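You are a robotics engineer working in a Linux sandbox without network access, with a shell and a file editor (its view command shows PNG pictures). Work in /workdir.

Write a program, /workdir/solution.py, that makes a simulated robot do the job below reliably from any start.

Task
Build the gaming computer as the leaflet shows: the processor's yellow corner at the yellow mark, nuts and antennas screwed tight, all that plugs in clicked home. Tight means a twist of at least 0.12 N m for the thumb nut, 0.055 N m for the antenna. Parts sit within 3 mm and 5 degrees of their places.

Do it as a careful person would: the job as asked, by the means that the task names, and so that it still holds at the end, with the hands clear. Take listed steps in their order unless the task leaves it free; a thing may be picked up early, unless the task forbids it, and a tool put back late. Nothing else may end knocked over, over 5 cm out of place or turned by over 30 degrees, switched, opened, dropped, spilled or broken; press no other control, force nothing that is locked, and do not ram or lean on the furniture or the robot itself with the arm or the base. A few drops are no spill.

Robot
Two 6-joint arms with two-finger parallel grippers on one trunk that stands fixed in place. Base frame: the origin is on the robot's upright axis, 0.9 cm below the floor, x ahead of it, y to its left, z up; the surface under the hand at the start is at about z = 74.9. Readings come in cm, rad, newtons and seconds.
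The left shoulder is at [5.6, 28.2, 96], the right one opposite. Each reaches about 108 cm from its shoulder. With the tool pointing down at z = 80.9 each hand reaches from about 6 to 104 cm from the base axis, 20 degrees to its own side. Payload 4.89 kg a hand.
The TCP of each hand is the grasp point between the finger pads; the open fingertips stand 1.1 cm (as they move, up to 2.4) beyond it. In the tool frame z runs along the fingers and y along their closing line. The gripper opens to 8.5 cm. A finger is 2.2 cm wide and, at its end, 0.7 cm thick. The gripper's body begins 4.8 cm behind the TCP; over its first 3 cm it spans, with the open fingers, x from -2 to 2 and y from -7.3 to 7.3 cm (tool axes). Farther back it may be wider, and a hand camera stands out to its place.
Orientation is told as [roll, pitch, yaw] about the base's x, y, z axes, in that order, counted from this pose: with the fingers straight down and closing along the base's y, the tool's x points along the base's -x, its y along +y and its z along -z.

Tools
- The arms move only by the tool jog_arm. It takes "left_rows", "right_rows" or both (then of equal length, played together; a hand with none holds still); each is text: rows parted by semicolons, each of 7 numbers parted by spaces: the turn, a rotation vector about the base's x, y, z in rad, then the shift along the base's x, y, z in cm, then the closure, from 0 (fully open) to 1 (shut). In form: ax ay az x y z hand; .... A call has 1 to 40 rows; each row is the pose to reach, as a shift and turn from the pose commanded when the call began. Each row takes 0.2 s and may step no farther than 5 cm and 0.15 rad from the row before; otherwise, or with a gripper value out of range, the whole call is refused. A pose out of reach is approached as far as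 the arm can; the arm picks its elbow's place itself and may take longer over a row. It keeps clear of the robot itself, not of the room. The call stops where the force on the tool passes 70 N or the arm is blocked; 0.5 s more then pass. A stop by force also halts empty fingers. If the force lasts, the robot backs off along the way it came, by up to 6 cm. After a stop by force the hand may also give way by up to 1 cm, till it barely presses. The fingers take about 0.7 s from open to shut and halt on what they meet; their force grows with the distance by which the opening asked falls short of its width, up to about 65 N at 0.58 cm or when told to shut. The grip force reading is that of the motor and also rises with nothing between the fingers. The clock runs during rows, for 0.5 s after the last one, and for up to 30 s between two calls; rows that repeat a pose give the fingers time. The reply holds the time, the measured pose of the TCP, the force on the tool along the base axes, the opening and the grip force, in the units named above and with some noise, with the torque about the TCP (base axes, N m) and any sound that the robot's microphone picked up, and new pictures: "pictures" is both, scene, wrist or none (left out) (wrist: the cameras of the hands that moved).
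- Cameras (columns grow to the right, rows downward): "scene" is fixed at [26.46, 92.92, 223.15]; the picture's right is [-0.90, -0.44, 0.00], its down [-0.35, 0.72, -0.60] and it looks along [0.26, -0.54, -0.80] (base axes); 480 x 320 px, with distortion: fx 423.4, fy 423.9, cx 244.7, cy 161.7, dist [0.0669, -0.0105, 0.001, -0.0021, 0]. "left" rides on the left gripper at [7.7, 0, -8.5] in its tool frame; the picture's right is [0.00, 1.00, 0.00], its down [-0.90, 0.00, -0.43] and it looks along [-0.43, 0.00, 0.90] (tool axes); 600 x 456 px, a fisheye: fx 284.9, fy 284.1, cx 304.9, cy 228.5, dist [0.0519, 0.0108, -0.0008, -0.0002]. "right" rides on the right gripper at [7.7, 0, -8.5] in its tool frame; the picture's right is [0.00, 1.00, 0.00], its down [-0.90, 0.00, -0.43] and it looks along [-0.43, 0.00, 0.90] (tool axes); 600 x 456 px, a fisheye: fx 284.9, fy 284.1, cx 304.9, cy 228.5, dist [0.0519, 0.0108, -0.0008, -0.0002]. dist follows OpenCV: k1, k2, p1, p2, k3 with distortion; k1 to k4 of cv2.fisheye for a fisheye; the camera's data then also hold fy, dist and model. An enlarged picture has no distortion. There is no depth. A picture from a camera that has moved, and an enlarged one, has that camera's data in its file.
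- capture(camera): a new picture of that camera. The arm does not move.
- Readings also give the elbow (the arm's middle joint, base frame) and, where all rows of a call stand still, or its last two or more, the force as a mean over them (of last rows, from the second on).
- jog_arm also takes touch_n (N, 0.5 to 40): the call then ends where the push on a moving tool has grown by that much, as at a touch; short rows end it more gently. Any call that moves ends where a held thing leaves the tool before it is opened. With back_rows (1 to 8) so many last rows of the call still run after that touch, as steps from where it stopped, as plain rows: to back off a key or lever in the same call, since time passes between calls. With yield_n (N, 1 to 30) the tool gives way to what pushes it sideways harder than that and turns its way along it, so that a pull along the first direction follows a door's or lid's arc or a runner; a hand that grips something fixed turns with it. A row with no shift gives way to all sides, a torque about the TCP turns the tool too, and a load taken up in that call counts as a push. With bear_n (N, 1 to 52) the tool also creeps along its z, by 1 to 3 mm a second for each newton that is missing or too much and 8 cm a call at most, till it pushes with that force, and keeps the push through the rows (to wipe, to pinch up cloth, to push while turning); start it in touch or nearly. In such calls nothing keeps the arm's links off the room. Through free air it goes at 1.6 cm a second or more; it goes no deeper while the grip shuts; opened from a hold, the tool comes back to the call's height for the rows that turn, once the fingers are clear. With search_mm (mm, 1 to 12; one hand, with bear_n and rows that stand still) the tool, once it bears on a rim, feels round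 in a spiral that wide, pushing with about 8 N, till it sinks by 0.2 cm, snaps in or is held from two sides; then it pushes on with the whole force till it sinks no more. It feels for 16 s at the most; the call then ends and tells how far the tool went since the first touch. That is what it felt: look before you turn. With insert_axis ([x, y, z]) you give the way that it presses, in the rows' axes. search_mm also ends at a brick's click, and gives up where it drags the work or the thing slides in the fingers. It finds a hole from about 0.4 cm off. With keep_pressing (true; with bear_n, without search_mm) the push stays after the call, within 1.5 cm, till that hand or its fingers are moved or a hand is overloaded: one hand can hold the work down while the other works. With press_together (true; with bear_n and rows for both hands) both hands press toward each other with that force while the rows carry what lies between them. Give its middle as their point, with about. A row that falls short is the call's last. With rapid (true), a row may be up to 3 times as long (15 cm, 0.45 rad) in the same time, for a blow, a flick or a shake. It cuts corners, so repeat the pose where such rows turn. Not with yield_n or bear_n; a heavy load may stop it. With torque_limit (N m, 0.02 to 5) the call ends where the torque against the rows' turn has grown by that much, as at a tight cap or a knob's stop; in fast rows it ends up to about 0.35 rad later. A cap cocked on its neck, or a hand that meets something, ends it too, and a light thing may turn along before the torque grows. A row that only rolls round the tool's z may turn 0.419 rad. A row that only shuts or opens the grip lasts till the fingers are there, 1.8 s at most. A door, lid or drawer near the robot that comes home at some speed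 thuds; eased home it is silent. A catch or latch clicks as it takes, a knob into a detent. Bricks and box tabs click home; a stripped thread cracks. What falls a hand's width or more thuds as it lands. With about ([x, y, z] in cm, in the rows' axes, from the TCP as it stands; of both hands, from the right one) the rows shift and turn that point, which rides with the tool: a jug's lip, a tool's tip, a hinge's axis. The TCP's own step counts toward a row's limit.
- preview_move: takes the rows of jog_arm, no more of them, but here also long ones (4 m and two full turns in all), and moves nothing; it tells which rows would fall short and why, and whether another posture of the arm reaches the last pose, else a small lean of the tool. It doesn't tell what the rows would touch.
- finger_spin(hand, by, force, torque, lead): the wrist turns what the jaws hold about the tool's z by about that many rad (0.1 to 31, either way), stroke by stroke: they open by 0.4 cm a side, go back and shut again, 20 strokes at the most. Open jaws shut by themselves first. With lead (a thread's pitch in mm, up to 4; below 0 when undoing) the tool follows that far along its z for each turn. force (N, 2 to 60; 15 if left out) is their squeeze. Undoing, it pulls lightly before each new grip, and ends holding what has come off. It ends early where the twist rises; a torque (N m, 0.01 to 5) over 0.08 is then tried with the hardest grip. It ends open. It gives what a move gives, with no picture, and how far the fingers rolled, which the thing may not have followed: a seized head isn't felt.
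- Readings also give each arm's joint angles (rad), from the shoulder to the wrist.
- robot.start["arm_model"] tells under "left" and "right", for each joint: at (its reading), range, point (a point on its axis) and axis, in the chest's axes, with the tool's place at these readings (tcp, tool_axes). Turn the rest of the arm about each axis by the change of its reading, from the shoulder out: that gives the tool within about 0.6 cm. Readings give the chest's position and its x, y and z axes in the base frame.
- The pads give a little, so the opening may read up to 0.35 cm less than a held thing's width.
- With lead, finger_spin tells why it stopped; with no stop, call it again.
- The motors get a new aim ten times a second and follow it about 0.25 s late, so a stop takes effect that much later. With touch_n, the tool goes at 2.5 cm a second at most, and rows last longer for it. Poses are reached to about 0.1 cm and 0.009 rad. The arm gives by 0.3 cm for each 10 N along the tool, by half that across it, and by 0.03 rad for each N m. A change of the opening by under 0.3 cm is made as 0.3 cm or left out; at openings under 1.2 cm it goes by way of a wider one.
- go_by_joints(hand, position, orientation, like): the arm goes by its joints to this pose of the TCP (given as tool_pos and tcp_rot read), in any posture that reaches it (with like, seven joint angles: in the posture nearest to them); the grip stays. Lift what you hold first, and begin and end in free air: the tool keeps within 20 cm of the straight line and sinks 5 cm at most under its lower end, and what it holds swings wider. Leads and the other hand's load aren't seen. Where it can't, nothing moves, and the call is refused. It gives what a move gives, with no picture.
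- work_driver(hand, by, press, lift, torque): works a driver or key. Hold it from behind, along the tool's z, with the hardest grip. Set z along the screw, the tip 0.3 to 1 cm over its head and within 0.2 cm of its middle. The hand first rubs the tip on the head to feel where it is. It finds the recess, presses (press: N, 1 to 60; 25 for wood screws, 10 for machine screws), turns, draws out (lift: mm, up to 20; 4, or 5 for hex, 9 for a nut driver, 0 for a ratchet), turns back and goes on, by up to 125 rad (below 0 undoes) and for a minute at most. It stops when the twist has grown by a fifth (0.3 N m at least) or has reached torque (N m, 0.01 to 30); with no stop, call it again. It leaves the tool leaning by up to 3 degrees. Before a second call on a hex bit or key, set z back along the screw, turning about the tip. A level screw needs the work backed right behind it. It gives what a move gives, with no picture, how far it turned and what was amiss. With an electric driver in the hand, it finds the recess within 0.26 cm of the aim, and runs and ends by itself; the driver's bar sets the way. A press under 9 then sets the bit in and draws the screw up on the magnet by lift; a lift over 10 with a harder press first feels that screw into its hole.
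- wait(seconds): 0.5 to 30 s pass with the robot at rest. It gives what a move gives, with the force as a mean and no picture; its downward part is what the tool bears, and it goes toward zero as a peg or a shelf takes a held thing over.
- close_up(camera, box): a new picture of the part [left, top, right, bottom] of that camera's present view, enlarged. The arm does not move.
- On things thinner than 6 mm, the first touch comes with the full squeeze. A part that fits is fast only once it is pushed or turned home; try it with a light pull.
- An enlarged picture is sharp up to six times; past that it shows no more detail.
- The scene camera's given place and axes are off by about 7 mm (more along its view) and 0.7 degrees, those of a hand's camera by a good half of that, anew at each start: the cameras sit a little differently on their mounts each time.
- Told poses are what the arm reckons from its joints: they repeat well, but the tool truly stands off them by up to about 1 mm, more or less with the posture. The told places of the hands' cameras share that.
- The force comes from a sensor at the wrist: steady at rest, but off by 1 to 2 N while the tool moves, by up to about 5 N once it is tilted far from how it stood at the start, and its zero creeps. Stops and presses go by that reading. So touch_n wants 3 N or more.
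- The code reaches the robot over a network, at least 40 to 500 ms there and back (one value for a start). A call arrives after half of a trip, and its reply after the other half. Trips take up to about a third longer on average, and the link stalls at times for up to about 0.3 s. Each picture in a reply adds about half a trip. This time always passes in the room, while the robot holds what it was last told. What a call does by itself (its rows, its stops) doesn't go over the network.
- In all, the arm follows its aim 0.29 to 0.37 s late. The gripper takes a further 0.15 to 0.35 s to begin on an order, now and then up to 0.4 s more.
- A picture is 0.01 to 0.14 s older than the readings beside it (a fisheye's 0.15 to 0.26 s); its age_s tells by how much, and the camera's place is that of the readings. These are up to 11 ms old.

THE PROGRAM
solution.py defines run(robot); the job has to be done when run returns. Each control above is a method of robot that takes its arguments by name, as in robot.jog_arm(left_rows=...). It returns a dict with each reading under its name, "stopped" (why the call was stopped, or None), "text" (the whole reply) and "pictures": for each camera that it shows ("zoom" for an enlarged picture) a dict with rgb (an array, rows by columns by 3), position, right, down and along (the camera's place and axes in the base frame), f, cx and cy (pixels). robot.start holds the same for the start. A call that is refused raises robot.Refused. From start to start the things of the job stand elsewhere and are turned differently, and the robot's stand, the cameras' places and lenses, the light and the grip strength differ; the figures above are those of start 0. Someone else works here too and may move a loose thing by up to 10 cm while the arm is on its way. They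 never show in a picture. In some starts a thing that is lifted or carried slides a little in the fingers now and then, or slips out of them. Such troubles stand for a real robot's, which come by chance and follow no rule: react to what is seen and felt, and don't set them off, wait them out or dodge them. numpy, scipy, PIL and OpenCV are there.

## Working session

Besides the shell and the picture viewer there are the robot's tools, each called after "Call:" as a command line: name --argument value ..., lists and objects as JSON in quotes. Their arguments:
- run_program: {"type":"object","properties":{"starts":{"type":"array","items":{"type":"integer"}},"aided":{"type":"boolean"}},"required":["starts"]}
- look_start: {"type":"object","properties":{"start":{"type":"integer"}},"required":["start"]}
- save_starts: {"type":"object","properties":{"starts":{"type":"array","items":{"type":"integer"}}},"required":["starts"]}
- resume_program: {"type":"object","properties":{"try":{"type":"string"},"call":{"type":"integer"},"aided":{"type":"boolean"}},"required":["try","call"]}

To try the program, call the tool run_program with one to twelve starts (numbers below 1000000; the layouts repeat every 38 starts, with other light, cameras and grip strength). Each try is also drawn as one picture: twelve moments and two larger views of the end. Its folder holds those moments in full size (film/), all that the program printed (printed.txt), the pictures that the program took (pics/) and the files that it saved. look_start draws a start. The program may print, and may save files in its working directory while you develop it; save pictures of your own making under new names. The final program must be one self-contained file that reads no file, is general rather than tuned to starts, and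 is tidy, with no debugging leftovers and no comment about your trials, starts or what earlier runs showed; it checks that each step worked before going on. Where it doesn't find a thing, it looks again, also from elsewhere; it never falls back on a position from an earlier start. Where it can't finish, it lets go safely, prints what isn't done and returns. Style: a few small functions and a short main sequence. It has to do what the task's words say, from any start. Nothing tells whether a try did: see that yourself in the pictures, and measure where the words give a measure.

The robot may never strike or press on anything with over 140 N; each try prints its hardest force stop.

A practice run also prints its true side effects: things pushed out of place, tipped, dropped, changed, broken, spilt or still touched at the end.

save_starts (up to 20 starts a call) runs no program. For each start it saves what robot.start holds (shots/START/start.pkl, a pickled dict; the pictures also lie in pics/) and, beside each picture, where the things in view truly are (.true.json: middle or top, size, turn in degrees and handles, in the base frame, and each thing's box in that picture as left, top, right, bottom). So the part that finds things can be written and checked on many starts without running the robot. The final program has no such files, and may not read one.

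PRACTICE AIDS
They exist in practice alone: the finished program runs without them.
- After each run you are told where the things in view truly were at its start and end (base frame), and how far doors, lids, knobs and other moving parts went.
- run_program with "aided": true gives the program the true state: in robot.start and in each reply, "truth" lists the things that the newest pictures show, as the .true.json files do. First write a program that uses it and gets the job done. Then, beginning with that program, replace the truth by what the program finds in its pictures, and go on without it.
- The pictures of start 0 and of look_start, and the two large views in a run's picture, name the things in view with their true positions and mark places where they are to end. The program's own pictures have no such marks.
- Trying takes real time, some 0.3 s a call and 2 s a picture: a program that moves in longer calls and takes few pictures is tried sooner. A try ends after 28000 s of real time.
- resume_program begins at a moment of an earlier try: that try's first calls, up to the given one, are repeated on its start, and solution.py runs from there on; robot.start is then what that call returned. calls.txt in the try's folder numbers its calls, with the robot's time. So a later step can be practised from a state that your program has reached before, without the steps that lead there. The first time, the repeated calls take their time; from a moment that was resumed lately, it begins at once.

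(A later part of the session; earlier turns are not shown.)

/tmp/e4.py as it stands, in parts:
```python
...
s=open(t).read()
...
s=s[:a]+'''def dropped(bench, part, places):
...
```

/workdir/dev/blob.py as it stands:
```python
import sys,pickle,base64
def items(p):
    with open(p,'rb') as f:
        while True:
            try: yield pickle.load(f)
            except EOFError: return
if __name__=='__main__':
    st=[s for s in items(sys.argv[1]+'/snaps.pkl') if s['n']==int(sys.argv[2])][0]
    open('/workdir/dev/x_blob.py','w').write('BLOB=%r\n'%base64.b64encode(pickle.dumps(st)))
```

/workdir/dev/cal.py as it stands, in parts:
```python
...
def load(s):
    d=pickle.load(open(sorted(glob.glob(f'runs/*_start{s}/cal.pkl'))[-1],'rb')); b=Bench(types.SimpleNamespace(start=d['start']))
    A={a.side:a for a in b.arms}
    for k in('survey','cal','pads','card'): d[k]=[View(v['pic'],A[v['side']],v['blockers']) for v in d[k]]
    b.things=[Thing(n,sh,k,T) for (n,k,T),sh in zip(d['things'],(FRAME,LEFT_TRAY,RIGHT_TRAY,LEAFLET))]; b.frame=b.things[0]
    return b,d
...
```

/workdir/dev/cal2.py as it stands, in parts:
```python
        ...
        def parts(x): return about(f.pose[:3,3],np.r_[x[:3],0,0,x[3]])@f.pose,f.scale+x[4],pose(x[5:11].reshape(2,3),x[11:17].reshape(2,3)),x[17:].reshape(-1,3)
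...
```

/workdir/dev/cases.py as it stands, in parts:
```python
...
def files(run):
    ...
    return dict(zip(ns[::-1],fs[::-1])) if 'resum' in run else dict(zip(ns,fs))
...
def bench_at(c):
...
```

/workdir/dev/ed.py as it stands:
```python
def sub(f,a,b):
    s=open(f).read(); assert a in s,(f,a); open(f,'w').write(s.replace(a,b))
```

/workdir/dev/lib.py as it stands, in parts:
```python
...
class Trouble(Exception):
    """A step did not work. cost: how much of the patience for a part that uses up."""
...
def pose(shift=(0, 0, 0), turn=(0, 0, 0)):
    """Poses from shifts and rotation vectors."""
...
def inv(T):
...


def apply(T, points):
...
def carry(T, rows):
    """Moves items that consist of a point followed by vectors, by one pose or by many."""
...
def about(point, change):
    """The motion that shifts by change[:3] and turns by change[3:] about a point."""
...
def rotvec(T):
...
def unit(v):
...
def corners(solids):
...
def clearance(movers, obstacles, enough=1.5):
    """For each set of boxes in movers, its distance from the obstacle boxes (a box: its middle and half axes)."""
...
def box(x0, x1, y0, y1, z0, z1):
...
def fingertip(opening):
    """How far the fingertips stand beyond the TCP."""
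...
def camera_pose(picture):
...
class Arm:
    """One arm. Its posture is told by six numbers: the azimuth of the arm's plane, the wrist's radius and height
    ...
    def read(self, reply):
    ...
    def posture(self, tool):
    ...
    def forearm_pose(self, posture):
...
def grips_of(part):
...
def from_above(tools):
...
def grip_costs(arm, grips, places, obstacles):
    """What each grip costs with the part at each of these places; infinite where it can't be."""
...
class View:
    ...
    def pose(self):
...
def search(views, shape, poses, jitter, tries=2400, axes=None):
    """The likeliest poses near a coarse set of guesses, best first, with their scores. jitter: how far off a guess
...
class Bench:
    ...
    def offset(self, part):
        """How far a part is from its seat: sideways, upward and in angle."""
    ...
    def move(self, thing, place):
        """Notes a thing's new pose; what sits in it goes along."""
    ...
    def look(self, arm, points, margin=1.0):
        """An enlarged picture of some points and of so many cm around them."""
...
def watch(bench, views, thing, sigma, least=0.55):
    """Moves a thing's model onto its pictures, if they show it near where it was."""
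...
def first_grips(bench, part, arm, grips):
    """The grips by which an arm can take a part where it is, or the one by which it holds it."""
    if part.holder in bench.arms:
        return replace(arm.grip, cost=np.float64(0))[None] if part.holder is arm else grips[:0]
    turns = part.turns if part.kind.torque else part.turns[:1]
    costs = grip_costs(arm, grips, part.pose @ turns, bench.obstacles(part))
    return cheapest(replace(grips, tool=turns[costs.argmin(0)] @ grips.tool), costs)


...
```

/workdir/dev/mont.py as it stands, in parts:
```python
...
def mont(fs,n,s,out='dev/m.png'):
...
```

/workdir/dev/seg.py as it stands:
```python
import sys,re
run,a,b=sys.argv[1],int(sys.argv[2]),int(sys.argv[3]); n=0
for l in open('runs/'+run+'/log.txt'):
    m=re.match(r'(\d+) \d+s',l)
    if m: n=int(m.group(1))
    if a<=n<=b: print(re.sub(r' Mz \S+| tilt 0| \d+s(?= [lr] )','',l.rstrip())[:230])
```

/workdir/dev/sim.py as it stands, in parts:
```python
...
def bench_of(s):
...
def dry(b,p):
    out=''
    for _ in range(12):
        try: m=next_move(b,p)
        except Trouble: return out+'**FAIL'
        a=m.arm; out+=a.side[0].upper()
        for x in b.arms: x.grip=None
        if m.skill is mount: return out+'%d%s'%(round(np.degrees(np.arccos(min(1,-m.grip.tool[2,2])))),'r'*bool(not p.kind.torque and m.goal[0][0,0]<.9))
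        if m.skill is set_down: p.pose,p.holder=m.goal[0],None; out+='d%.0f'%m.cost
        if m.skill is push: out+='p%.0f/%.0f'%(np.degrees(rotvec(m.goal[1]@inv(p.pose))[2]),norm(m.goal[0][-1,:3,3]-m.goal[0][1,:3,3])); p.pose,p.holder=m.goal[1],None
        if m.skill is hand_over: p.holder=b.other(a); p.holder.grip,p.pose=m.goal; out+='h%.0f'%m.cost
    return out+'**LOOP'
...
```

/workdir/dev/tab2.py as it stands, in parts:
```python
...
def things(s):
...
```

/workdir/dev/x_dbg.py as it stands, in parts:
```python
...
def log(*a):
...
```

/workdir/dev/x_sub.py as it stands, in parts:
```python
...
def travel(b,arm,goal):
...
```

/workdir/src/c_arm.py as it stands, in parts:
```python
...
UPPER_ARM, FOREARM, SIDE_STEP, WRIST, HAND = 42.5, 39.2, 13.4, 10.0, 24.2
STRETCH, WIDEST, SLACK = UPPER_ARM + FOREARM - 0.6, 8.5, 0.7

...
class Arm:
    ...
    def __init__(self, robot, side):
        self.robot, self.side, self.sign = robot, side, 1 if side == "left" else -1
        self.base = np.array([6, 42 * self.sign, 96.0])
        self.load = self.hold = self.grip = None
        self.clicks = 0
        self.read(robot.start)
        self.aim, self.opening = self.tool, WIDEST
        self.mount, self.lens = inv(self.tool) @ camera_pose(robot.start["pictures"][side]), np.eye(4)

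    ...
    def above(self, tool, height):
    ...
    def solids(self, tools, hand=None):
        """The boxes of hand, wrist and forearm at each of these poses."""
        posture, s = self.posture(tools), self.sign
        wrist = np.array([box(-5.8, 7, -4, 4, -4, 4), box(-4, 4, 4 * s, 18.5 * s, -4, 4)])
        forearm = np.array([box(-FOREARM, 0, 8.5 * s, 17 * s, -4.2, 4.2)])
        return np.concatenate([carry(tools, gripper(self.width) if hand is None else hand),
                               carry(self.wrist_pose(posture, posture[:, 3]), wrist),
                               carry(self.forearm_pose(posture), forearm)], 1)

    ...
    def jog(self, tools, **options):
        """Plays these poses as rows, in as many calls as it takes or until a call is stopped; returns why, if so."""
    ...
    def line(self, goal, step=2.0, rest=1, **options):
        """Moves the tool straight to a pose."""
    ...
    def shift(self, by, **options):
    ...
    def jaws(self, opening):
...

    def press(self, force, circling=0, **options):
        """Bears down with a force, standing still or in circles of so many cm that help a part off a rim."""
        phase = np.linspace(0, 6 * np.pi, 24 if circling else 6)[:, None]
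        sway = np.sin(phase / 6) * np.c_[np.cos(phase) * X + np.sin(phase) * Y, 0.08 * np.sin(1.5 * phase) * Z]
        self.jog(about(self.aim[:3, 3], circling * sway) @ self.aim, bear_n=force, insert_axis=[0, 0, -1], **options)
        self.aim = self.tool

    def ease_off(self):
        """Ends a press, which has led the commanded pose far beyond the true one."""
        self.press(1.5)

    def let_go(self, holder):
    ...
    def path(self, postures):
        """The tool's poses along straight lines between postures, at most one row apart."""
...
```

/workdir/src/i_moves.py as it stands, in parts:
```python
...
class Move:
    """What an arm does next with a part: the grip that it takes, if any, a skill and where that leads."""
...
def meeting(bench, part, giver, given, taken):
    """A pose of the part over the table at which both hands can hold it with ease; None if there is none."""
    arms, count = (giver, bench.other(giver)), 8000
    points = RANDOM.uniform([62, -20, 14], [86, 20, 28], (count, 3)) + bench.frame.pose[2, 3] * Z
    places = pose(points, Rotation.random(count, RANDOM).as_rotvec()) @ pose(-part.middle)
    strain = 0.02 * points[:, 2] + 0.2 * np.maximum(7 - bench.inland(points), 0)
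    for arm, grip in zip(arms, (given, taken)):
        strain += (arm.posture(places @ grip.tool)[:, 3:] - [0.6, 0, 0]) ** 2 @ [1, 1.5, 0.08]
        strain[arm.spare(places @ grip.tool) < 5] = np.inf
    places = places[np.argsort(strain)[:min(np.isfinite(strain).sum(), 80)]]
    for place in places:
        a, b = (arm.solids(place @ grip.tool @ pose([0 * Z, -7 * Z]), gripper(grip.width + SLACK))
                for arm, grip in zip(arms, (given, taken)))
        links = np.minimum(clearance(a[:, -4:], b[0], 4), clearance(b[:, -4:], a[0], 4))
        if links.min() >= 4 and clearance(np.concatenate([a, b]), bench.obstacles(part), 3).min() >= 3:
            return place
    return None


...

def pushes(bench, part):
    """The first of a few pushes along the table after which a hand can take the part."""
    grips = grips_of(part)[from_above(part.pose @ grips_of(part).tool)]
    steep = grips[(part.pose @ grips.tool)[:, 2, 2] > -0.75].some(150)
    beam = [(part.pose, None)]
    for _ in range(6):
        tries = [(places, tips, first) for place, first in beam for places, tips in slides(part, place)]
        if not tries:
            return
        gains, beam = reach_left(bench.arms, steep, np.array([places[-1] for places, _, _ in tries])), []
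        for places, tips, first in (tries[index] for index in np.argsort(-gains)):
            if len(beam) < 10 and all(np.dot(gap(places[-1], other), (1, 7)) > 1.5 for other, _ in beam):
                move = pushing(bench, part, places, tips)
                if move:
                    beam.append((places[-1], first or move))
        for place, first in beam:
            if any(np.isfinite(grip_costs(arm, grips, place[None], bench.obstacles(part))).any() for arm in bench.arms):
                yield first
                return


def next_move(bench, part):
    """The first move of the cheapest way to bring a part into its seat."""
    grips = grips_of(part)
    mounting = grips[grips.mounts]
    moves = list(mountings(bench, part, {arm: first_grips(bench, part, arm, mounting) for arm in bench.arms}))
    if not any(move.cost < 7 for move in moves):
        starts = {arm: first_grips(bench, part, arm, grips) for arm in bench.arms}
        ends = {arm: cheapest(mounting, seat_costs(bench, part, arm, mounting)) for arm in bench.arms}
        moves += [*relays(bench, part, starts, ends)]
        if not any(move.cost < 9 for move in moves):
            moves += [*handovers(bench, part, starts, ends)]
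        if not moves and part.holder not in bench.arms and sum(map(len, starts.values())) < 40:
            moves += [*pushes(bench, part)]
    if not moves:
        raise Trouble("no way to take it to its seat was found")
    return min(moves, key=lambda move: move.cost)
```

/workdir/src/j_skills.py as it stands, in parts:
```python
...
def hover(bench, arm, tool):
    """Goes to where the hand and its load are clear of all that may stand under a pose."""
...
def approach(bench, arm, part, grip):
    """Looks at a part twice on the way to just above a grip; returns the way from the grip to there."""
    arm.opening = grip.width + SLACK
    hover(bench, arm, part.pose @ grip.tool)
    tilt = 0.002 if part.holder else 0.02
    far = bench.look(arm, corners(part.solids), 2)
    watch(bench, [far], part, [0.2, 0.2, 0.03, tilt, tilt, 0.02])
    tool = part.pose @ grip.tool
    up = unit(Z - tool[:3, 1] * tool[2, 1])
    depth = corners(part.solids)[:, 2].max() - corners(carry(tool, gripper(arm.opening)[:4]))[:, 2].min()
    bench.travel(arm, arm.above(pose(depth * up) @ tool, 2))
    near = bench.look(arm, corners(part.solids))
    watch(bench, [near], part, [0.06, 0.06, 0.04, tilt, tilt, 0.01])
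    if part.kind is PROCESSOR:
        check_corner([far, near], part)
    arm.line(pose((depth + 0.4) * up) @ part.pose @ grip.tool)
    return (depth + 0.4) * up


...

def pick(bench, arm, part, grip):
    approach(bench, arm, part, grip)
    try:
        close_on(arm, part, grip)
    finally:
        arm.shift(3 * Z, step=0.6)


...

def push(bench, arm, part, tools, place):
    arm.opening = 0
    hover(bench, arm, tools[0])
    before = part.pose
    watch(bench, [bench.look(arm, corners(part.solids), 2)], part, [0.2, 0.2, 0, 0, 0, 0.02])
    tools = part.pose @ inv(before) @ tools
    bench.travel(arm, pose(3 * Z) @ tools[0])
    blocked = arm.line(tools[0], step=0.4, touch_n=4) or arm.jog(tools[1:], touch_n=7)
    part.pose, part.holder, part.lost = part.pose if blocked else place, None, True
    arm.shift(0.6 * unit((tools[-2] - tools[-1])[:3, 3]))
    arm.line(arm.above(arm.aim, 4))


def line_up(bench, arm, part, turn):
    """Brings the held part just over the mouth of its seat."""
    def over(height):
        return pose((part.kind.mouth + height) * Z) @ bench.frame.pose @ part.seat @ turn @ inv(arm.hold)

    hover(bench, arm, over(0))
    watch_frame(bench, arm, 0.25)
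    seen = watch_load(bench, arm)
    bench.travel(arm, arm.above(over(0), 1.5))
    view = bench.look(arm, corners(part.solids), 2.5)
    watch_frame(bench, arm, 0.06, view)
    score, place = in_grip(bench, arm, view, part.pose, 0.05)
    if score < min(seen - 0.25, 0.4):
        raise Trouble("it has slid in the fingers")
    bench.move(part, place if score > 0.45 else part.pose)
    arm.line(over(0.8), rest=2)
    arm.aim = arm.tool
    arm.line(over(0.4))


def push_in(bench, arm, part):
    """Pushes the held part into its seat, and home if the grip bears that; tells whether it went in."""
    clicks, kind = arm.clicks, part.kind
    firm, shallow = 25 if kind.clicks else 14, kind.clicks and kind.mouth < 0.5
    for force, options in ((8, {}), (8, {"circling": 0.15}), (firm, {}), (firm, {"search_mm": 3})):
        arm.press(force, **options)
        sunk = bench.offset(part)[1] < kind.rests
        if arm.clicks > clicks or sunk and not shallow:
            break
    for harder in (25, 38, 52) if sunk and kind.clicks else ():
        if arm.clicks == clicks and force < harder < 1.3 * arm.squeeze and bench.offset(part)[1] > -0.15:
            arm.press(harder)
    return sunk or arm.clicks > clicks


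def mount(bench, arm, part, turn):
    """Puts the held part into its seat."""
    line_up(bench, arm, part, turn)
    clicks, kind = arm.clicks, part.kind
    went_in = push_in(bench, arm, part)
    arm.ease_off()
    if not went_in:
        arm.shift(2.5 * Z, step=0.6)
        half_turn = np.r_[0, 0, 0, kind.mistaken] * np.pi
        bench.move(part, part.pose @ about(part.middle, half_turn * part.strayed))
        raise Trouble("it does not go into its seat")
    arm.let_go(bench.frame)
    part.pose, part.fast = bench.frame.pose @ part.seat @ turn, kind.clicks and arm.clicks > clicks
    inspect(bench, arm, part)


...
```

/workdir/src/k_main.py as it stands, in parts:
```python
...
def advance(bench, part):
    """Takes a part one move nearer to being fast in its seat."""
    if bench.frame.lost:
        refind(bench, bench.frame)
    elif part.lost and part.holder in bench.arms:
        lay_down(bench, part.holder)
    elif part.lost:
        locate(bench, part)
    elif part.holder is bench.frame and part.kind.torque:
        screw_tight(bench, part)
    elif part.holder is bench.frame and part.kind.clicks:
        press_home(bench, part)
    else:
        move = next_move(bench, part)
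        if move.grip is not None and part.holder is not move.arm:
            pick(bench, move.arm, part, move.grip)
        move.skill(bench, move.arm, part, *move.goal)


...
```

```bash
cd /workdir && cat > dev/t.py <<'E'
import re,glob,numpy as np
R=[]
for f in glob.glob('runs/0[12][90]_*/log.txt'):
    for l in open(f):
        if l.startswith('====='): part=l.split()[-2]; seen=set()
        if l.startswith('plan'): z=re.search(r'z \[(.*?)\]',l); tz=float(z.group(1).split()[2]) if z else 0
        m=re.match(r'\d+ \d+s (\w) 6 bear_n=(\d+) \[(.*?)\] F \[(.*?)\]',l)
        if m and int(m.group(2))>=25 and 'snap' not in l and m.group(2) not in seen:
            seen.add(m.group(2))
            p=np.array(m.group(3).split(),float); F=np.array(m.group(4).split(),float); s=1 if m.group(1)=='l' else -1
            d=p[:2]-[6,42*s]; r=np.hypot(*d); az=np.arctan2(d[1],d[0])+s*np.arcsin(13.4/r); u=np.array([np.cos(az),np.sin(az)])
            if F[2]>15: R.append((r,F[:2]@u/F[2],s*(u[0]*F[1]-u[1]*F[0])/F[2],tz,part))
for lo in range(60,100,4):
    S=[x for x in R if lo<=x[0]<lo+4 and x[3]<-.95]
    if S: print(lo,len(S),np.percentile([x[1] for x in S],[10,50,90]).round(2),np.percentile([x[2] for x in S],[10,50,90]).round(2))
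print([(round(x[0]),round(x[1],2),round(x[2],2),x[3]) for x in R if x[3]>-.95][:14])
E
python dev/t.py | sed 's/np.float64//g'
```

```text
64 5 [-0.34 -0.28 -0.22] [0.05 0.08 0.1 ]
68 5 [-0.34 -0.32 -0.31] [0.07 0.07 0.13]
72 3 [-0.28 -0.27 -0.21] [0.01 0.08 0.12]
76 8 [-0.29 -0.27 -0.23] [-0.05  0.    0.03]
80 11 [-0.27 -0.21 -0.19] [-0.05  0.01  0.03]
84 19 [-0.29 -0.24 -0.17] [-0.08  0.    0.07]
88 22 [-0.32 -0.22 -0.1 ] [-0.03 -0.01  0.06]
92 2 [-0.26 -0.17 -0.09] [0.1  0.15 0.19]
[(96, (0.3), (-0.07), -0.93), (96, (0.15), (0.02), -0.93), (96, (-0.09), (0.02), -0.93), (92, (-0.22), (0.02), -0.93), (76, (-0.19), (0.02), -0.87), (76, (-0.16), (0.01), -0.87), (98, (-0.15), (0.08), -0.87), (101, (-0.04), (0.15), -0.79), (101, (-0.09), (0.13), -0.79), (97, (-0.22), (0.13), -0.87), (99, (-0.01), (-0.15), -0.77), (99, (-0.05), (-0.1), -0.77), (102, (-0.03), (0.05), -0.79), (102, (-0.28), (0.11), -0.79)]
```

```bash
cd /workdir && python dev/seg.py 020_start22 259 268 | cut -c1-170; echo; python dev/seg.py 020_start18 128 147 | grep -v "^miss\|frame"| cut -c1-170
```

```text
260 r 32 [99.38 -20.81 90.4] F [2.8 -.3 -.5] w 8.49 .1
sharpen .51/1.10 .51/1.09 .34/.81 .34/.81 .17/.41 .15/.39 .21/.49 .25/.54 [110.58 -17.91 75.95] up [0. 1. -.01] TRUE [.02 -.09 -.05] tilt 90
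offset [53.68 .02 1.73] False
snap 261
plan right hand_over 8.0 z [.71 -.71 0.] w 5.71
262 r 12 [104.35 -15.61 88.55] F [1.8 -.9 0.] w 6.48 .0
watch graphics card .49/1.07 .49/1.07 [.09 0. 0.] [-.6 0. .1] TRUE [-.07 -.09 -.05] tilt 90
264 r 4 [104.46 -15.64 80.91] F [2.5 -1. .4] w 6.48 .1
watch graphics card .53/.98 .52/.99 [-.08 .03 -.09] [-.2 .3 0.] TRUE [.01 -.12 .04] tilt 90
266 r 2 [104.36 -15.61 79.22] F [2.3 -1.5 .3] w 6.48 .1
267 r 5 touch_n=4 [104.5 -15.43 78.94] F [2.1 -1.5 .3] w 6.48 .2 {' up to 28 N': ''} the right forearm leant on something, up to 28 N
268 r 7 [104.38 -15.58 80.88] F [2.2 -1.3 -.3] w 6.48 .1 {' up to 27 N': ''} the right forearm leant on something, up to 27 N
TROUBLE 268 graphics card the fingers met something on the way to it
snap 268

128 r 2 [82.74 -27.31 78.95] F [-.2 -.7 -.2] w .7 64.8
129 r 7 [82.71 -27.33 81.93] F [-.3 -.6 -1.] w .7 64.5
130 r 13 [82.89 -3.26 90.41] F [-.4 -.3 -.1] w .7 64.6
in_grip .37/.52 [-0. -.01 .03] [-0. -.1 .2] TRUE [-.11 .18 .05]
133 l 37 [66.09 -5.18 91.45] F [-.1 -2.4 -.2] w 8.46 .0
135 l 40 [41.85 52.83 113.37] F [-.3 .5 -.1] w 8.46 .0
136 l 2 [41.92 52.03 111.92] F [.2 .1 .5] w 8.46 .1
aside .23/.76 .25/.78 [-.14 .17 .13] [.2 -.3 .2] TRUE [.03 0. -.05]
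in_grip .28/.41 [-0. 0. .02] [-.1 -.1 0.] TRUE [.03 0. -.07]
137 r 4 [83. -3.42 82.39] F [-.3 0. -.8] w .7 65.2
in_grip .27/.42 [-0. 0. .01] [0. .1 -0.] TRUE [.04 -.04 -.16]
140 r 3 [83. -3.42 81.66] F [.1 -.3 -.4] w .7 64.6
141 r 2 [83.11 -3.45 81.36] F [-.2 -.6 -.7] w .7 65.0
142 r 6 bear_n=8 [83.15 -3.47 81.07] F [-2.8 -1.4 8.5] w .7 64.9
height [.1 .67 .01]
143 r 24 bear_n=8 [83.17 -3.44 81.08] F [-1.8 .2 8.3] w .74 64.5
height [.1 .68 .01]
144 r 6 bear_n=25 [83.18 -3.44 81.02] F [-5.5 -1.6 24.6] w .74 64.8
height [.12 .62 .01]
145 r 6 bear_n=25 search_mm=3 [83.12 -3.51 80.78] F [4.5 3.8 4.9] w .7 64.5 {'first touch': [-.05, -.07, -.24]}
height [.06 .38 .02]
146 r 6 bear_n=1.5 [83.05 -3.57 80.79] F [2.3 1. 2.4] w .7 64.6
height [.09 .39 .02]
147 r 6 [82.93 -3.66 83.09] F [.1 -.4 -1.] w .7 64.7
TROUBLE 147 second memory stick it does not go into its seat
plan right mount .0 z [0. 0. -1.] w .68
```

```bash
cd /workdir && ls runs/020_start22/film; grep "^267\|^283\|^299\|^315\|^332\|^348" runs/020_start22/calls.txt; python dev/mont.py 2 700 runs/020_start22/film/0[89]* runs/020_start17/film/0[78]*
```

```text
00_0s.png
01_40s.png
02_85s.png
03_110s.png
04_136s.png
05_210s.png
06_341s.png
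07_447s.png
08_552s.png
09_690s.png
10_954s.png
11_1136s.png
267 804.0 s jog_arm
283 861.7 s jog_arm
299 916.6 s jog_arm
315 974.2 s jog_arm
332 1033.1 s jog_arm
348 1089.6 s jog_arm
```

View /workdir/dev/m.png

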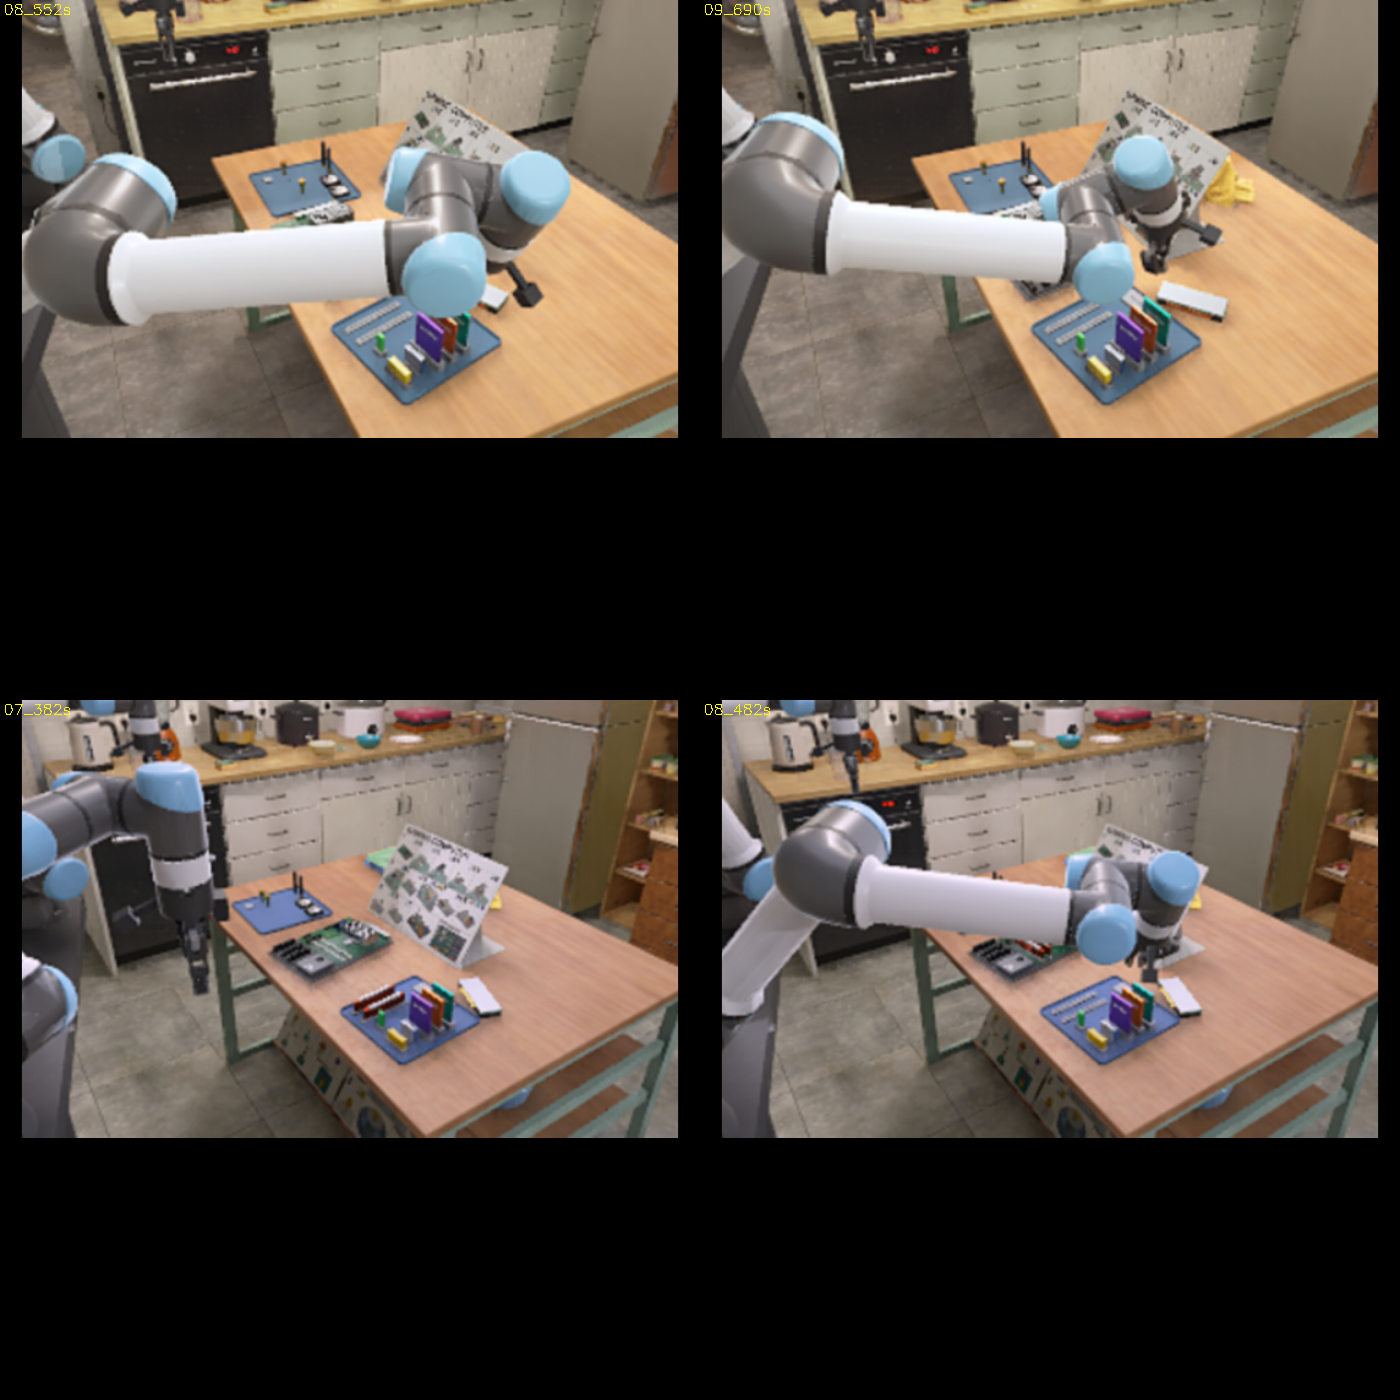

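```bash
cd /workdir && cat >> dev/cases.py <<'E'

def snap_bench(run,n):
    st=[s for s in items(run+'/snaps.pkl') if s['n']<=n][-1]; b=bench_at(st)
    for v in st['start']['pictures'].values(): v['rgb']=np.zeros(v['rgb'],np.uint8)
    b.robot=types.SimpleNamespace(start=st['start']); b.arms=[Arm(b.robot,'left'),Arm(b.robot,'right')]
    for p,(d,l,sy,h) in zip(b.parts,st['parts']): p.fast,p.lost,p.strayed,p.holder=d,l,sy,None if h is None else b.things[h]
    for a,l,o,m in zip(b.arms,st['lens'],st['op'],st['aim']): a.lens,a.opening,a.aim,a.tool,a.width=l,o,m,m,o
    return b
E
cat > dev/t.py <<'E'
from cases import *
np.set_printoptions(precision=1)
run='runs/020_start22'; b=snap_bench(run,261); a=b.arms[1]
j=json.load(open(files(run)[265][:-3]+'json')); T=camera_pose(j)@inv(a.mount); T[:3,3]=[104.36,-15.61,79.1]; P=a.posture(T); print(P)
F=inv(a.forearm_pose(P))
for p in b.parts[12:15]:
    c=corners(p.solids); print(p.name,apply(F,c[c[:,2]>80]).tolist().__repr__()[:0],*apply(F,c[c[:,2]>80]))
E
python dev/t.py
```

```text
[ 0.2 80.3 -6.   0.7 -0.4 -0.5]
purple drive  [  3.9 -15.7  -4.4] [  4.5 -15.6  -4.3] [  5.3 -22.3  -4.1] [  6.  -22.1  -3.9]
orange drive  [  7.2 -15.   -3.6] [  7.8 -14.8  -3.4] [  8.6 -21.5  -3.2] [  9.2 -21.4  -3.1]
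teal drive  [ 10.4 -14.2  -2.8] [ 11.1 -14.1  -2.6] [ 11.9 -20.8  -2.4] [ 12.5 -20.6  -2.2]
```

```bash
cd /workdir && cat dev/x_drag.py | cut -c1-220; grep -l "DRAG\|drag" runs/*/solution.py | head -5
```

```text
np.set_printoptions(precision=2,suppress=True)
def card(r):
    t=r['truth']; t=t['things'] if isinstance(t,dict) else t
    return [x for x in t if x['name']=='graphics card'][0]
def run(robot):
    b=Bench(robot); a=b.arms[1]; c=card(robot.start); P=np.array(c['centre']); top=c['foot_top_z'][1]
    yaw=np.radians(c['yaw']%180-90); print(P,c['yaw'])
    a.opening=5
    T=pose([P[0]-1.2,P[1]+1.5,top+1.5],yaw*Z)@pose(turn=-.6*Y)@DOWN@pose([1.1,0,-fingertip(5)])
    up=a.posture(T); up[2]+=18; up[1]-=2
    a.jog(a.path([a.posture(a.aim),up,a.posture(pose(2*Z)@T)])); print(a.spare(T))
    r=a.shift(-4*Z,step=.3,touch_n=4); print(r['stopped'],a.tool[2,3]-T[2,3],a.force)
    def show():
        c=card(a.jog([a.aim],pictures='wrist')); print('  card',np.array(c['centre'])-P,c['yaw'],'tool',a.tool[:3,3]-T[:3,3])
    try:
        r=a.line(pose([.3,-4,0])@a.aim,step=.5,bear_n=8,insert_axis=[0,0,-1]); print('bear',r['stopped'],a.force,[k for k in r if 'left' not in k and 'right' not in k])
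    except robot.Refused as e: print(e)
    show()
    r=a.shift(.6*Z); r=a.shift(-2*Z,step=.2,touch_n=4); a.shift(-.25*Z); print(a.force)
    r=a.line(about(a.aim[:3,3],np.array([1,-5,0,0,0,-.35]))@a.aim,step=.5); print('pos',r['stopped'],a.force); show()
    a.shift(3*Z-X)
```

```bash
cd /workdir && cat > dev/pushes.py <<'E'
from cases import *
import re
np.set_printoptions(precision=1)
for run in sys.argv[1:]:
    L=open(run+'/log.txt').read().split('\n'); S=list(items(run+'/snaps.pkl')); sn=0
    for i,l in enumerate(L):
        if l.startswith('====='): name=l
        if l.startswith('snap'): sn=int(l.split()[1])
        if re.match(r'plan \w+ push',l) and 'graphics' in name:
            k=[j for j,s in enumerate(S) if s['n']==sn][-1]
            if k+2>=len(S): continue
            A,B,C=[S[k+j]['poses'][4+11] for j in range(3)]; b=snap_bench(run,sn); p=b.parts[11]; a=b.arms[1]
            J=[x for x in L[i:i+14] if 'touch_n' in x]; P=[np.array(re.search(r'\[(.*?)\]',x).group(1).split(),float) for x in J]
            T=camera_pose(json.load(open(files(run)[min(n for n in files(run) if n>sn)][:-3]+'json')))@inv(a.mount); c=apply(A,p.middle)
            tip=P[0]+T[:3,2]*fingertip(0); loc=lambda v:(A[:3,:3].T@v)[[0,2]]
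            print(run[5:],'from',loc(tip-c),'by',loc(P[-1]-P[0]),'z',loc(T[:3,2]),'y',loc(T[:3,1]),*['%s %s %.0f'%(w,loc(apply(M,p.middle)-c),np.degrees(rotvec(M@inv(A))[2])) for w,M in(('| pred',B),('| real',C))])
E
python dev/pushes.py runs/01[89]_* runs/020_*
```

```text
018_start1 from [-6.5  5.1] by [-1.5 -7.9] z [ 0.1 -0.6] y [-1.  -0.1] | pred [-0.3 -3.4] -25 | real [-0.1 -3. ] -22
018_start1 from [9.6 2.4] by [-5.9  2.6] z [-0.1 -0.3] y [-0.9  0.5] | pred [-3.4  0.6] -16 | real [-2.3 -0.4] -7
018_start1 from [9.4 2.3] by [-5.9  2.7] z [-0.2 -0.3] y [ 0.8 -0.6] | pred [-3.4  0.6] -16 | real [-3.3 -0.4] -9
018_start1 from [ 6.7 -5.4] by [-0.   3.1] z [-0.3 -0.5] y [-0.9  0.5] | pred [-0.  1.] -6 | real [-0.3  1. ] -9
018_start19 from [ 7.  -4.2] by [-1.  7.] z [0.2 0.6] y [ 0.9 -0.3] | pred [-1.4  3.2] -20 | real [-1.1  3.2] -23
019_start13 from [ 7.2 -5.2] by [-0.7  2.7] z [-0.  -0.4] y [-1.   0.1] | pred [-0. -0.] 0 | real [-0.2  1.3] -6
019_start21 from [6.1 5.7] by [ 1.4 -8. ] z [0.1 0.4] y [ 1.  -0.1] | pred [ 0.2 -3.5] 26 | real [-0.7 -3.2] 27
020_start17 from [-8.9  0.9] by [ 4.8 -1.7] z [0.3 0.4] y [ 0.8 -0.6] | pred [ 3.4 -0.8] -6 | real [ 3.6 -1.3] -2
020_start22 from [-9.4  2.1] by [1.9 0.4] z [ 0.1 -0.4] y [-1.  -0.2] | pred [-0.  0.] -0 | real [ 0.9 -0.1] 2
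020_start22 from [-9.3  2. ] by [5.8 2.6] z [ 0.1 -0.4] y [-1.  -0.2] | pred [3.4 0.6] 16 | real [3.8 0.8] 11
020_start22 from [-9.1  2.2] by [5.8 2.7] z [ 0.2 -0.3] y [-0.8 -0.6] | pred [3.4 0.6] 16 | real [3.9 0. ] 12
020_start7 from [-6.7  5.1] by [-1.3 -5.5] z [-0.1 -0.5] y [-1.   0.1] | pred [-0.4 -2.2] -15 | real [ 0.3 -2.3] -17
020_start7 from [9.4 2.4] by [-5.8  2.7] z [-0.3 -0.2] y [-0.6  0.8] | pred [-3.4  0.6] -15 | real [-3.7 -0.1] -11
```

```bash
cd /workdir && grep -m1 -B3 "tops so far" runs/020_start18/log.txt | cut -c1-260; cat > /tmp/e6.py <<'E'
import sys,re; sys.path.insert(0,'/workdir/dev')
from ed import sub
c='src/c_arm.py'
sub(c,'''        forearm = np.array([box(-FOREARM, 0, 8.5 * s, 17 * s, -4.2, 4.2)])
''','''        forearm = np.array([box(-FOREARM, 6, 8.5 * s, 18 * s, -4.4, 4.4), box(-4.4, 4.4, 6 * s, 20 * s, -6, 6)])
''')
s=open(c).read()
a=s.index('    def press('); b=s.index('    def ease_off')
s=s[:a]+'''    def press(self, force, circling=0, **options):
        """Bears down with a force, standing still or in circles of so many cm that help a part off a rim.
        The arm's spring adds a sideways force in step with the push; the tool gives way to that."""
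        give = (self.give + SPRING * self.force * [1, 1, 0]) * force / self.force[2] if self.force[2] > 15 else 0 * Z
        phase = np.linspace(0, 6 * np.pi, 24 if circling else 6)[:, None]
        change = circling * np.sin(phase / 6) * np.c_[np.cos(phase) * X + np.sin(phase) * Y, np.sin(1.5 * phase) * Z / 12]
        change[:, :3] += np.minimum(phase / 12, 1) * (give - self.give)
        self.jog(about(self.aim[:3, 3], change) @ self.aim, bear_n=force, insert_axis=[0, 0, -1], **options)
        self.aim, self.give = self.tool, give

'''+s[b:]
open(c,'w').write(s)
sub(c,'self.clicks = 0\n','self.clicks, self.give = 0, 0 * Z\n')
sub(c,'STRETCH, WIDEST, SLACK = UPPER_ARM + FOREARM - 0.6, 8.5, 0.7','STRETCH, WIDEST, SLACK, SPRING = UPPER_ARM + FOREARM - 0.6, 8.5, 0.7, 0.01')
j='src/j_skills.py'
s=open(j).read()
a=s.index('def push_in'); b=s.index('def mount')
s=s[:a]+'''def push_in(bench, arm, part):
    """Pushes the held part into its seat, and home if the grip bears that; tells whether it went in."""
    clicks, firm = arm.clicks, 22 if part.kind.clicks else 14
    for force, options in ((8, {}), (8, {"circling": 0.15}), (firm, {}), (firm, {"search_mm": 3}), (firm, {})):
        arm.press(force, **options)
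        if arm.clicks > clicks or bench.offset(part)[1] < part.kind.rests:
            break
    else:
        return False
    for harder in (22, 37, 52) if part.kind.clicks else ():
        if arm.clicks == clicks and force < harder < 1.3 * arm.squeeze and bench.offset(part)[1] > -0.15:
            arm.press(harder)
    return True


'''+s[b:]
a=s.index('def push(');b=s.index('def line_up')
s=s[:a]+'''def come_beside(bench, arm, part, tool):
    """Lowers the fingers beside a lying part; returns by how much that lies otherwise than was thought."""
    hover(bench, arm, tool)
    before = part.pose
    watch(bench, [bench.look(arm, corners(part.solids), 2)], part, [0.2, 0.2, 0, 0, 0, 0.02])
    change = part.pose @ inv(before)
    bench.travel(arm, arm.above(change @ tool, 3))
    if arm.line(change @ tool, step=0.4, touch_n=4):
        arm.line(arm.above(arm.aim, 3))
        raise Trouble("the fingers met something on the way to it")
    return change


def push(bench, arm, part, tools, place):
    arm.opening = 0
    tools = come_beside(bench, arm, part, tools[0]) @ tools
    blocked = arm.jog(tools[1:], touch_n=10)
    part.pose, part.holder, part.lost = part.pose if blocked else place, None, True
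    arm.shift(0.6 * unit((tools[-2] - tools[-1])[:3, 3]))
    arm.line(arm.above(arm.aim, 4))


def swivel(bench, arm, part, grip, place):
    """Shuts the wide open jaws askew on a lying part, which turns it into a grip."""
    arm.opening = WIDEST
    part.pose = come_beside(bench, arm, part, place @ grip.tool) @ place
    for opening in np.linspace(WIDEST, grip.width, 5)[1:]:
        arm.jaws(opening)
    lift(arm, part, grip)


'''+s[b:]
open(j,'w').write(s)
sub(j,'''def pick(bench, arm, part, grip):
    approach(bench, arm, part, grip)
''','''def lift(arm, part, grip):
''')
sub('src/k_main.py','''            pick(bench, move.arm, part, move.grip)
''','''            approach(bench, move.arm, part, move.grip)
            lift(move.arm, part, move.grip)
''')
sub(j,'''just above a grip; returns the way from the grip to there."""''','''just above a grip."""''')
sub(j,'    return (depth + 0.4) * up\n','')
m='src/i_moves.py'
sub(m,'a[:, -4:], b[0], 4), clearance(b[:, -4:]','a[:, -5:], b[0], 4), clearance(b[:, -5:]')
sub(m,'''def pushes(bench''','''def swivels(bench, part, place):
    """Grips on a part that rests at a place which come askew, with wide open jaws."""
    grips = grips_of(part)[from_above(place @ grips_of(part).tool)]
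    obstacles = np.concatenate([bench.obstacles(part), carry(place, part.shape.solids)])
    for arm, angle in itertools.product(bench.arms, (0, 0.15, -0.15, 0.3, -0.3, 0.42, -0.42)):
        places = about((place @ grips.tool)[:, :3, 3], np.r_[0 * Z, angle * Z]) @ place
        wide = replace(grips, tool=places @ grips.tool, width=np.minimum(grips.width + 9 * abs(angle), WIDEST - 0.2))
        costs = grip_costs(arm, wide, np.eye(4)[None], obstacles)[0]
        if np.isfinite(costs).any():
            yield Move(costs.min(), arm, None, swivel, (grips[costs.argmin()], places[costs.argmin()]))


def pushes(bench''')
sub(m,'''            if any(np.isfinite(grip_costs(arm, grips, place[None], bench.obstacles(part))).any() for arm in bench.arms):
''','''            if any(swivels(bench, part, place)):
''')
sub(m,'''        if not tries:
''','''        if not tries or not len(steep):
''')
sub(m,'''            moves += [*pushes(bench, part)]
''','''            moves = [*swivels(bench, part, part.pose)] or [*pushes(bench, part)]
''')
sub('dev/sim.py',"        if m.skill is hand_over","        if m.skill is swivel: out+='s%.0f'%np.degrees(rotvec(m.goal[1]@inv(p.pose))[2]); p.holder=a; a.grip,p.pose=m.goal\n        if m.skill is hand_over")
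E
python /tmp/e6.py; python dev/build.py; export OMP_NUM_THREADS=1; time (ONLY=11 python dev/sim.py 6 17 1 7 14 23 & ONLY=11 python dev/sim.py 22 13 19 21 0 9 24; wait)
```

```text
height [.05 .71 .01]
226 527s r 6 bear_n=25 [80.06 -10.44 83.12] F [-5.9 -2.2 24.5] Mz -.03 w 1.83 64.9 
height [.03 .51 .01]
227 528s r 6 bear_n=38 [80.05 -10.46 82.62] F [-2.7 .3 3.6] Mz -.01 w 1.83 64.7 row 5 (right hand): the force on the tool passed its limit at 70 N (the readings are from after the stop) {'heard': 'snap', 'tops so far': '1, the hardest at 70 N'} stops so far: 1
22 ca:Rs24Rh4L0
13 ca:Rs-24Rh4L0
19 ca:Rs-24Rh7L8
21 ca:Rh11Lh4R15
0 ca:R30
9 ca:R8
24 ca:Rh10Lh4R0
6 ca:**FAIL(19s)
17 ca:Rp-6/4Rp-6/4Rs-24Rh7L15(10s)
1 ca:Rp-25/7Rs-17Rh9Lh4R0
7 ca:Rs-24Rh7L0
14 ca:Lh8R0
23 ca:Rp9/4Rs24Rh9Lh4R8
real	0m46.626s
user	0m59.469s
sys	0m3.133s
```

```bash
cd /workdir && cat > dev/top.py <<'E'
from sim import *
def top(b,f,extra=()):
    im=np.full((520,700,3),255,np.uint8)
    px=lambda p:np.c_[350-5*p[:,1],520-5*(p[:,0]-40)].astype(np.int32)
    for t in b.things:
        for s in t.solids: cv2.polylines(im,[cv2.convexHull(px(corners(s[None])))],True,(0,0,255) if 'graph' in t.name else (90,90,90))
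    for s in extra: cv2.polylines(im,[cv2.convexHull(px(corners(s[None])))],True,(255,0,0))
    for a in b.arms: cv2.circle(im,tuple(px(a.base[None])[0].tolist()),5*106,(0,180,0))
    cv2.imwrite(f,im)
if __name__=='__main__':
    from mont import mont
    for s in sys.argv[1:]: b=bench_of(int(s)); top(b,'/tmp/top%s.png'%s); print(s,b.parts[11].centre,b.parts[11].pose[:3,:3].round(2).tolist())
    mont(['/tmp/top%s.png'%s for s in sys.argv[1:]],len(sys.argv)-1,600)
E
python dev/top.py 6 17; python - <<'E'
import pickle,numpy as np
C=pickle.load(open('/workdir/dev/cards.pk','rb'))
print([(s,int(min(np.hypot(*((c['card']@[0,-.7,3.4,1])[:2]-[6,y])) for y in(42,-42))),'SL'[int(c['card'][2,2]<.9)]) for s,c in sorted(C.items())])
E
```

```text
6 [106.81  -7.68  75.4 ] [[0.23, 0.24, -0.94], [-0.97, 0.06, -0.22], [0.01, 0.97, 0.25]]
17 [108.49 -28.02  74.39] [[0.11, -0.01, 0.99], [0.99, 0.01, -0.11], [-0.01, 1.0, 0.01]]
[(0, 91, 'S'), (1, 97, 'L'), (4, 102, 'L'), (6, 106, 'L'), (7, 100, 'L'), (10, 101, 'L'), (12, 102, 'L'), (13, 94, 'L'), (14, 104, 'L'), (17, 103, 'L'), (19, 101, 'L'), (22, 103, 'L'), (23, 100, 'L'), (24, 82, 'L')]
```

View /workdir/dev/m.png

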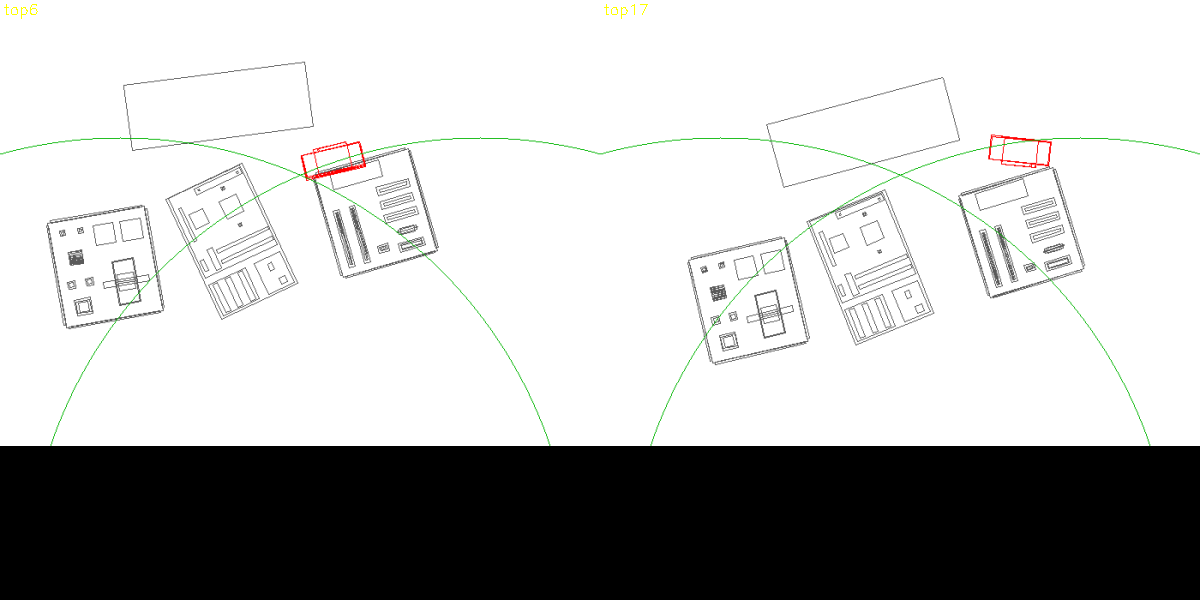

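```bash
cd /workdir && f(){ ls runs/020_start$1/s*_$2.jpg | sed -n "$3p"; }; python dev/mont.py 4 390 $(f 17 cooler 1,2) $(f 7 cooler 1,2) $(f 22 nut 1,2) $(f 9 nut 1,2) $(f 5 fan 1,4); grep -h -A2 "^DROP" runs/020_start{17,7,22,9,5,25}/log.txt | cut -c1-60 | paste - - -; for s in 17 7 22 9 5; do grep -m1 ^sharpen runs/020_start$s/log.txt | sed 's/.* \(\[.*up\)/\1/'; done
```

```text
DROP at 1 12	56 113s l 1 [71.53 29.43 80.67] F [.2 .2 -2.8] Mz -.01 w 5.1	57 116s l 13 [89.6 6.68 88.77] F [.3 .3 -.5] Mz -.01 w 6.21 
--	DROP at 6 24	56 119s l 6 [70.31 43.08 84.86] F [-.9 .4 -2.8] Mz .0 w 5.51
57 123s l 20 [77.54 11.93 88.84] F [-.9 -.4 0.] Mz .0 w 6.55	--	DROP at 2 7
79 144s l 2 [71.56 38.76 85.61] F [.1 0. -.4] Mz -.01 w 1.77	80 146s l 7 [75.73 21.69 91.88] F [-.2 -.6 0.] Mz .0 w 2.79 	--
DROP at 4 13	79 147s l 4 [78.07 25.69 85.07] F [-.8 .1 -.7] Mz -.02 w 1.7	80 150s l 11 [70.64 1.85 91.08] F [-.8 -.1 -.4] Mz -.01 w 2.
--	DROP at 2 13	79 147s l 2 [88.5 26.32 80.3] F [-.4 -.2 -1.4] Mz .01 w 4.96
80 151s l 13 [88.94 -3.59 88.97] F [-.4 0. .3] Mz .03 w 5.92	--	DROP at 9 28
33 83s l 9 [77.94 12.19 85.74] F [.6 1.1 .4] Mz .01 w 3.12 2	34 88s l 21 [64.95 -22.96 88.41] F [.1 .6 .2] Mz .01 w 4.14 	
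[103.85 5.3 76.78] up [-.35 .52 -.78] TRUE [-20.95 24.4 -2.48] tilt 0
[68.42 24.27 78.05] up [-.59 -.31 .75] TRUE [2.68 17.53 -2.05] tilt 11
[61.76 23.28 75.69] up [-.41 -.47 .78] TRUE [10.64 13.32 1.51] tilt 0
[64.52 -10.4 74.68] up [.9 -.42 .15] TRUE [13.18 33. 1.72] tilt 0
[88.85 8.77 76.41] up [.03 .56 -.83] TRUE [.55 14.03 -2.61] tilt 0
```

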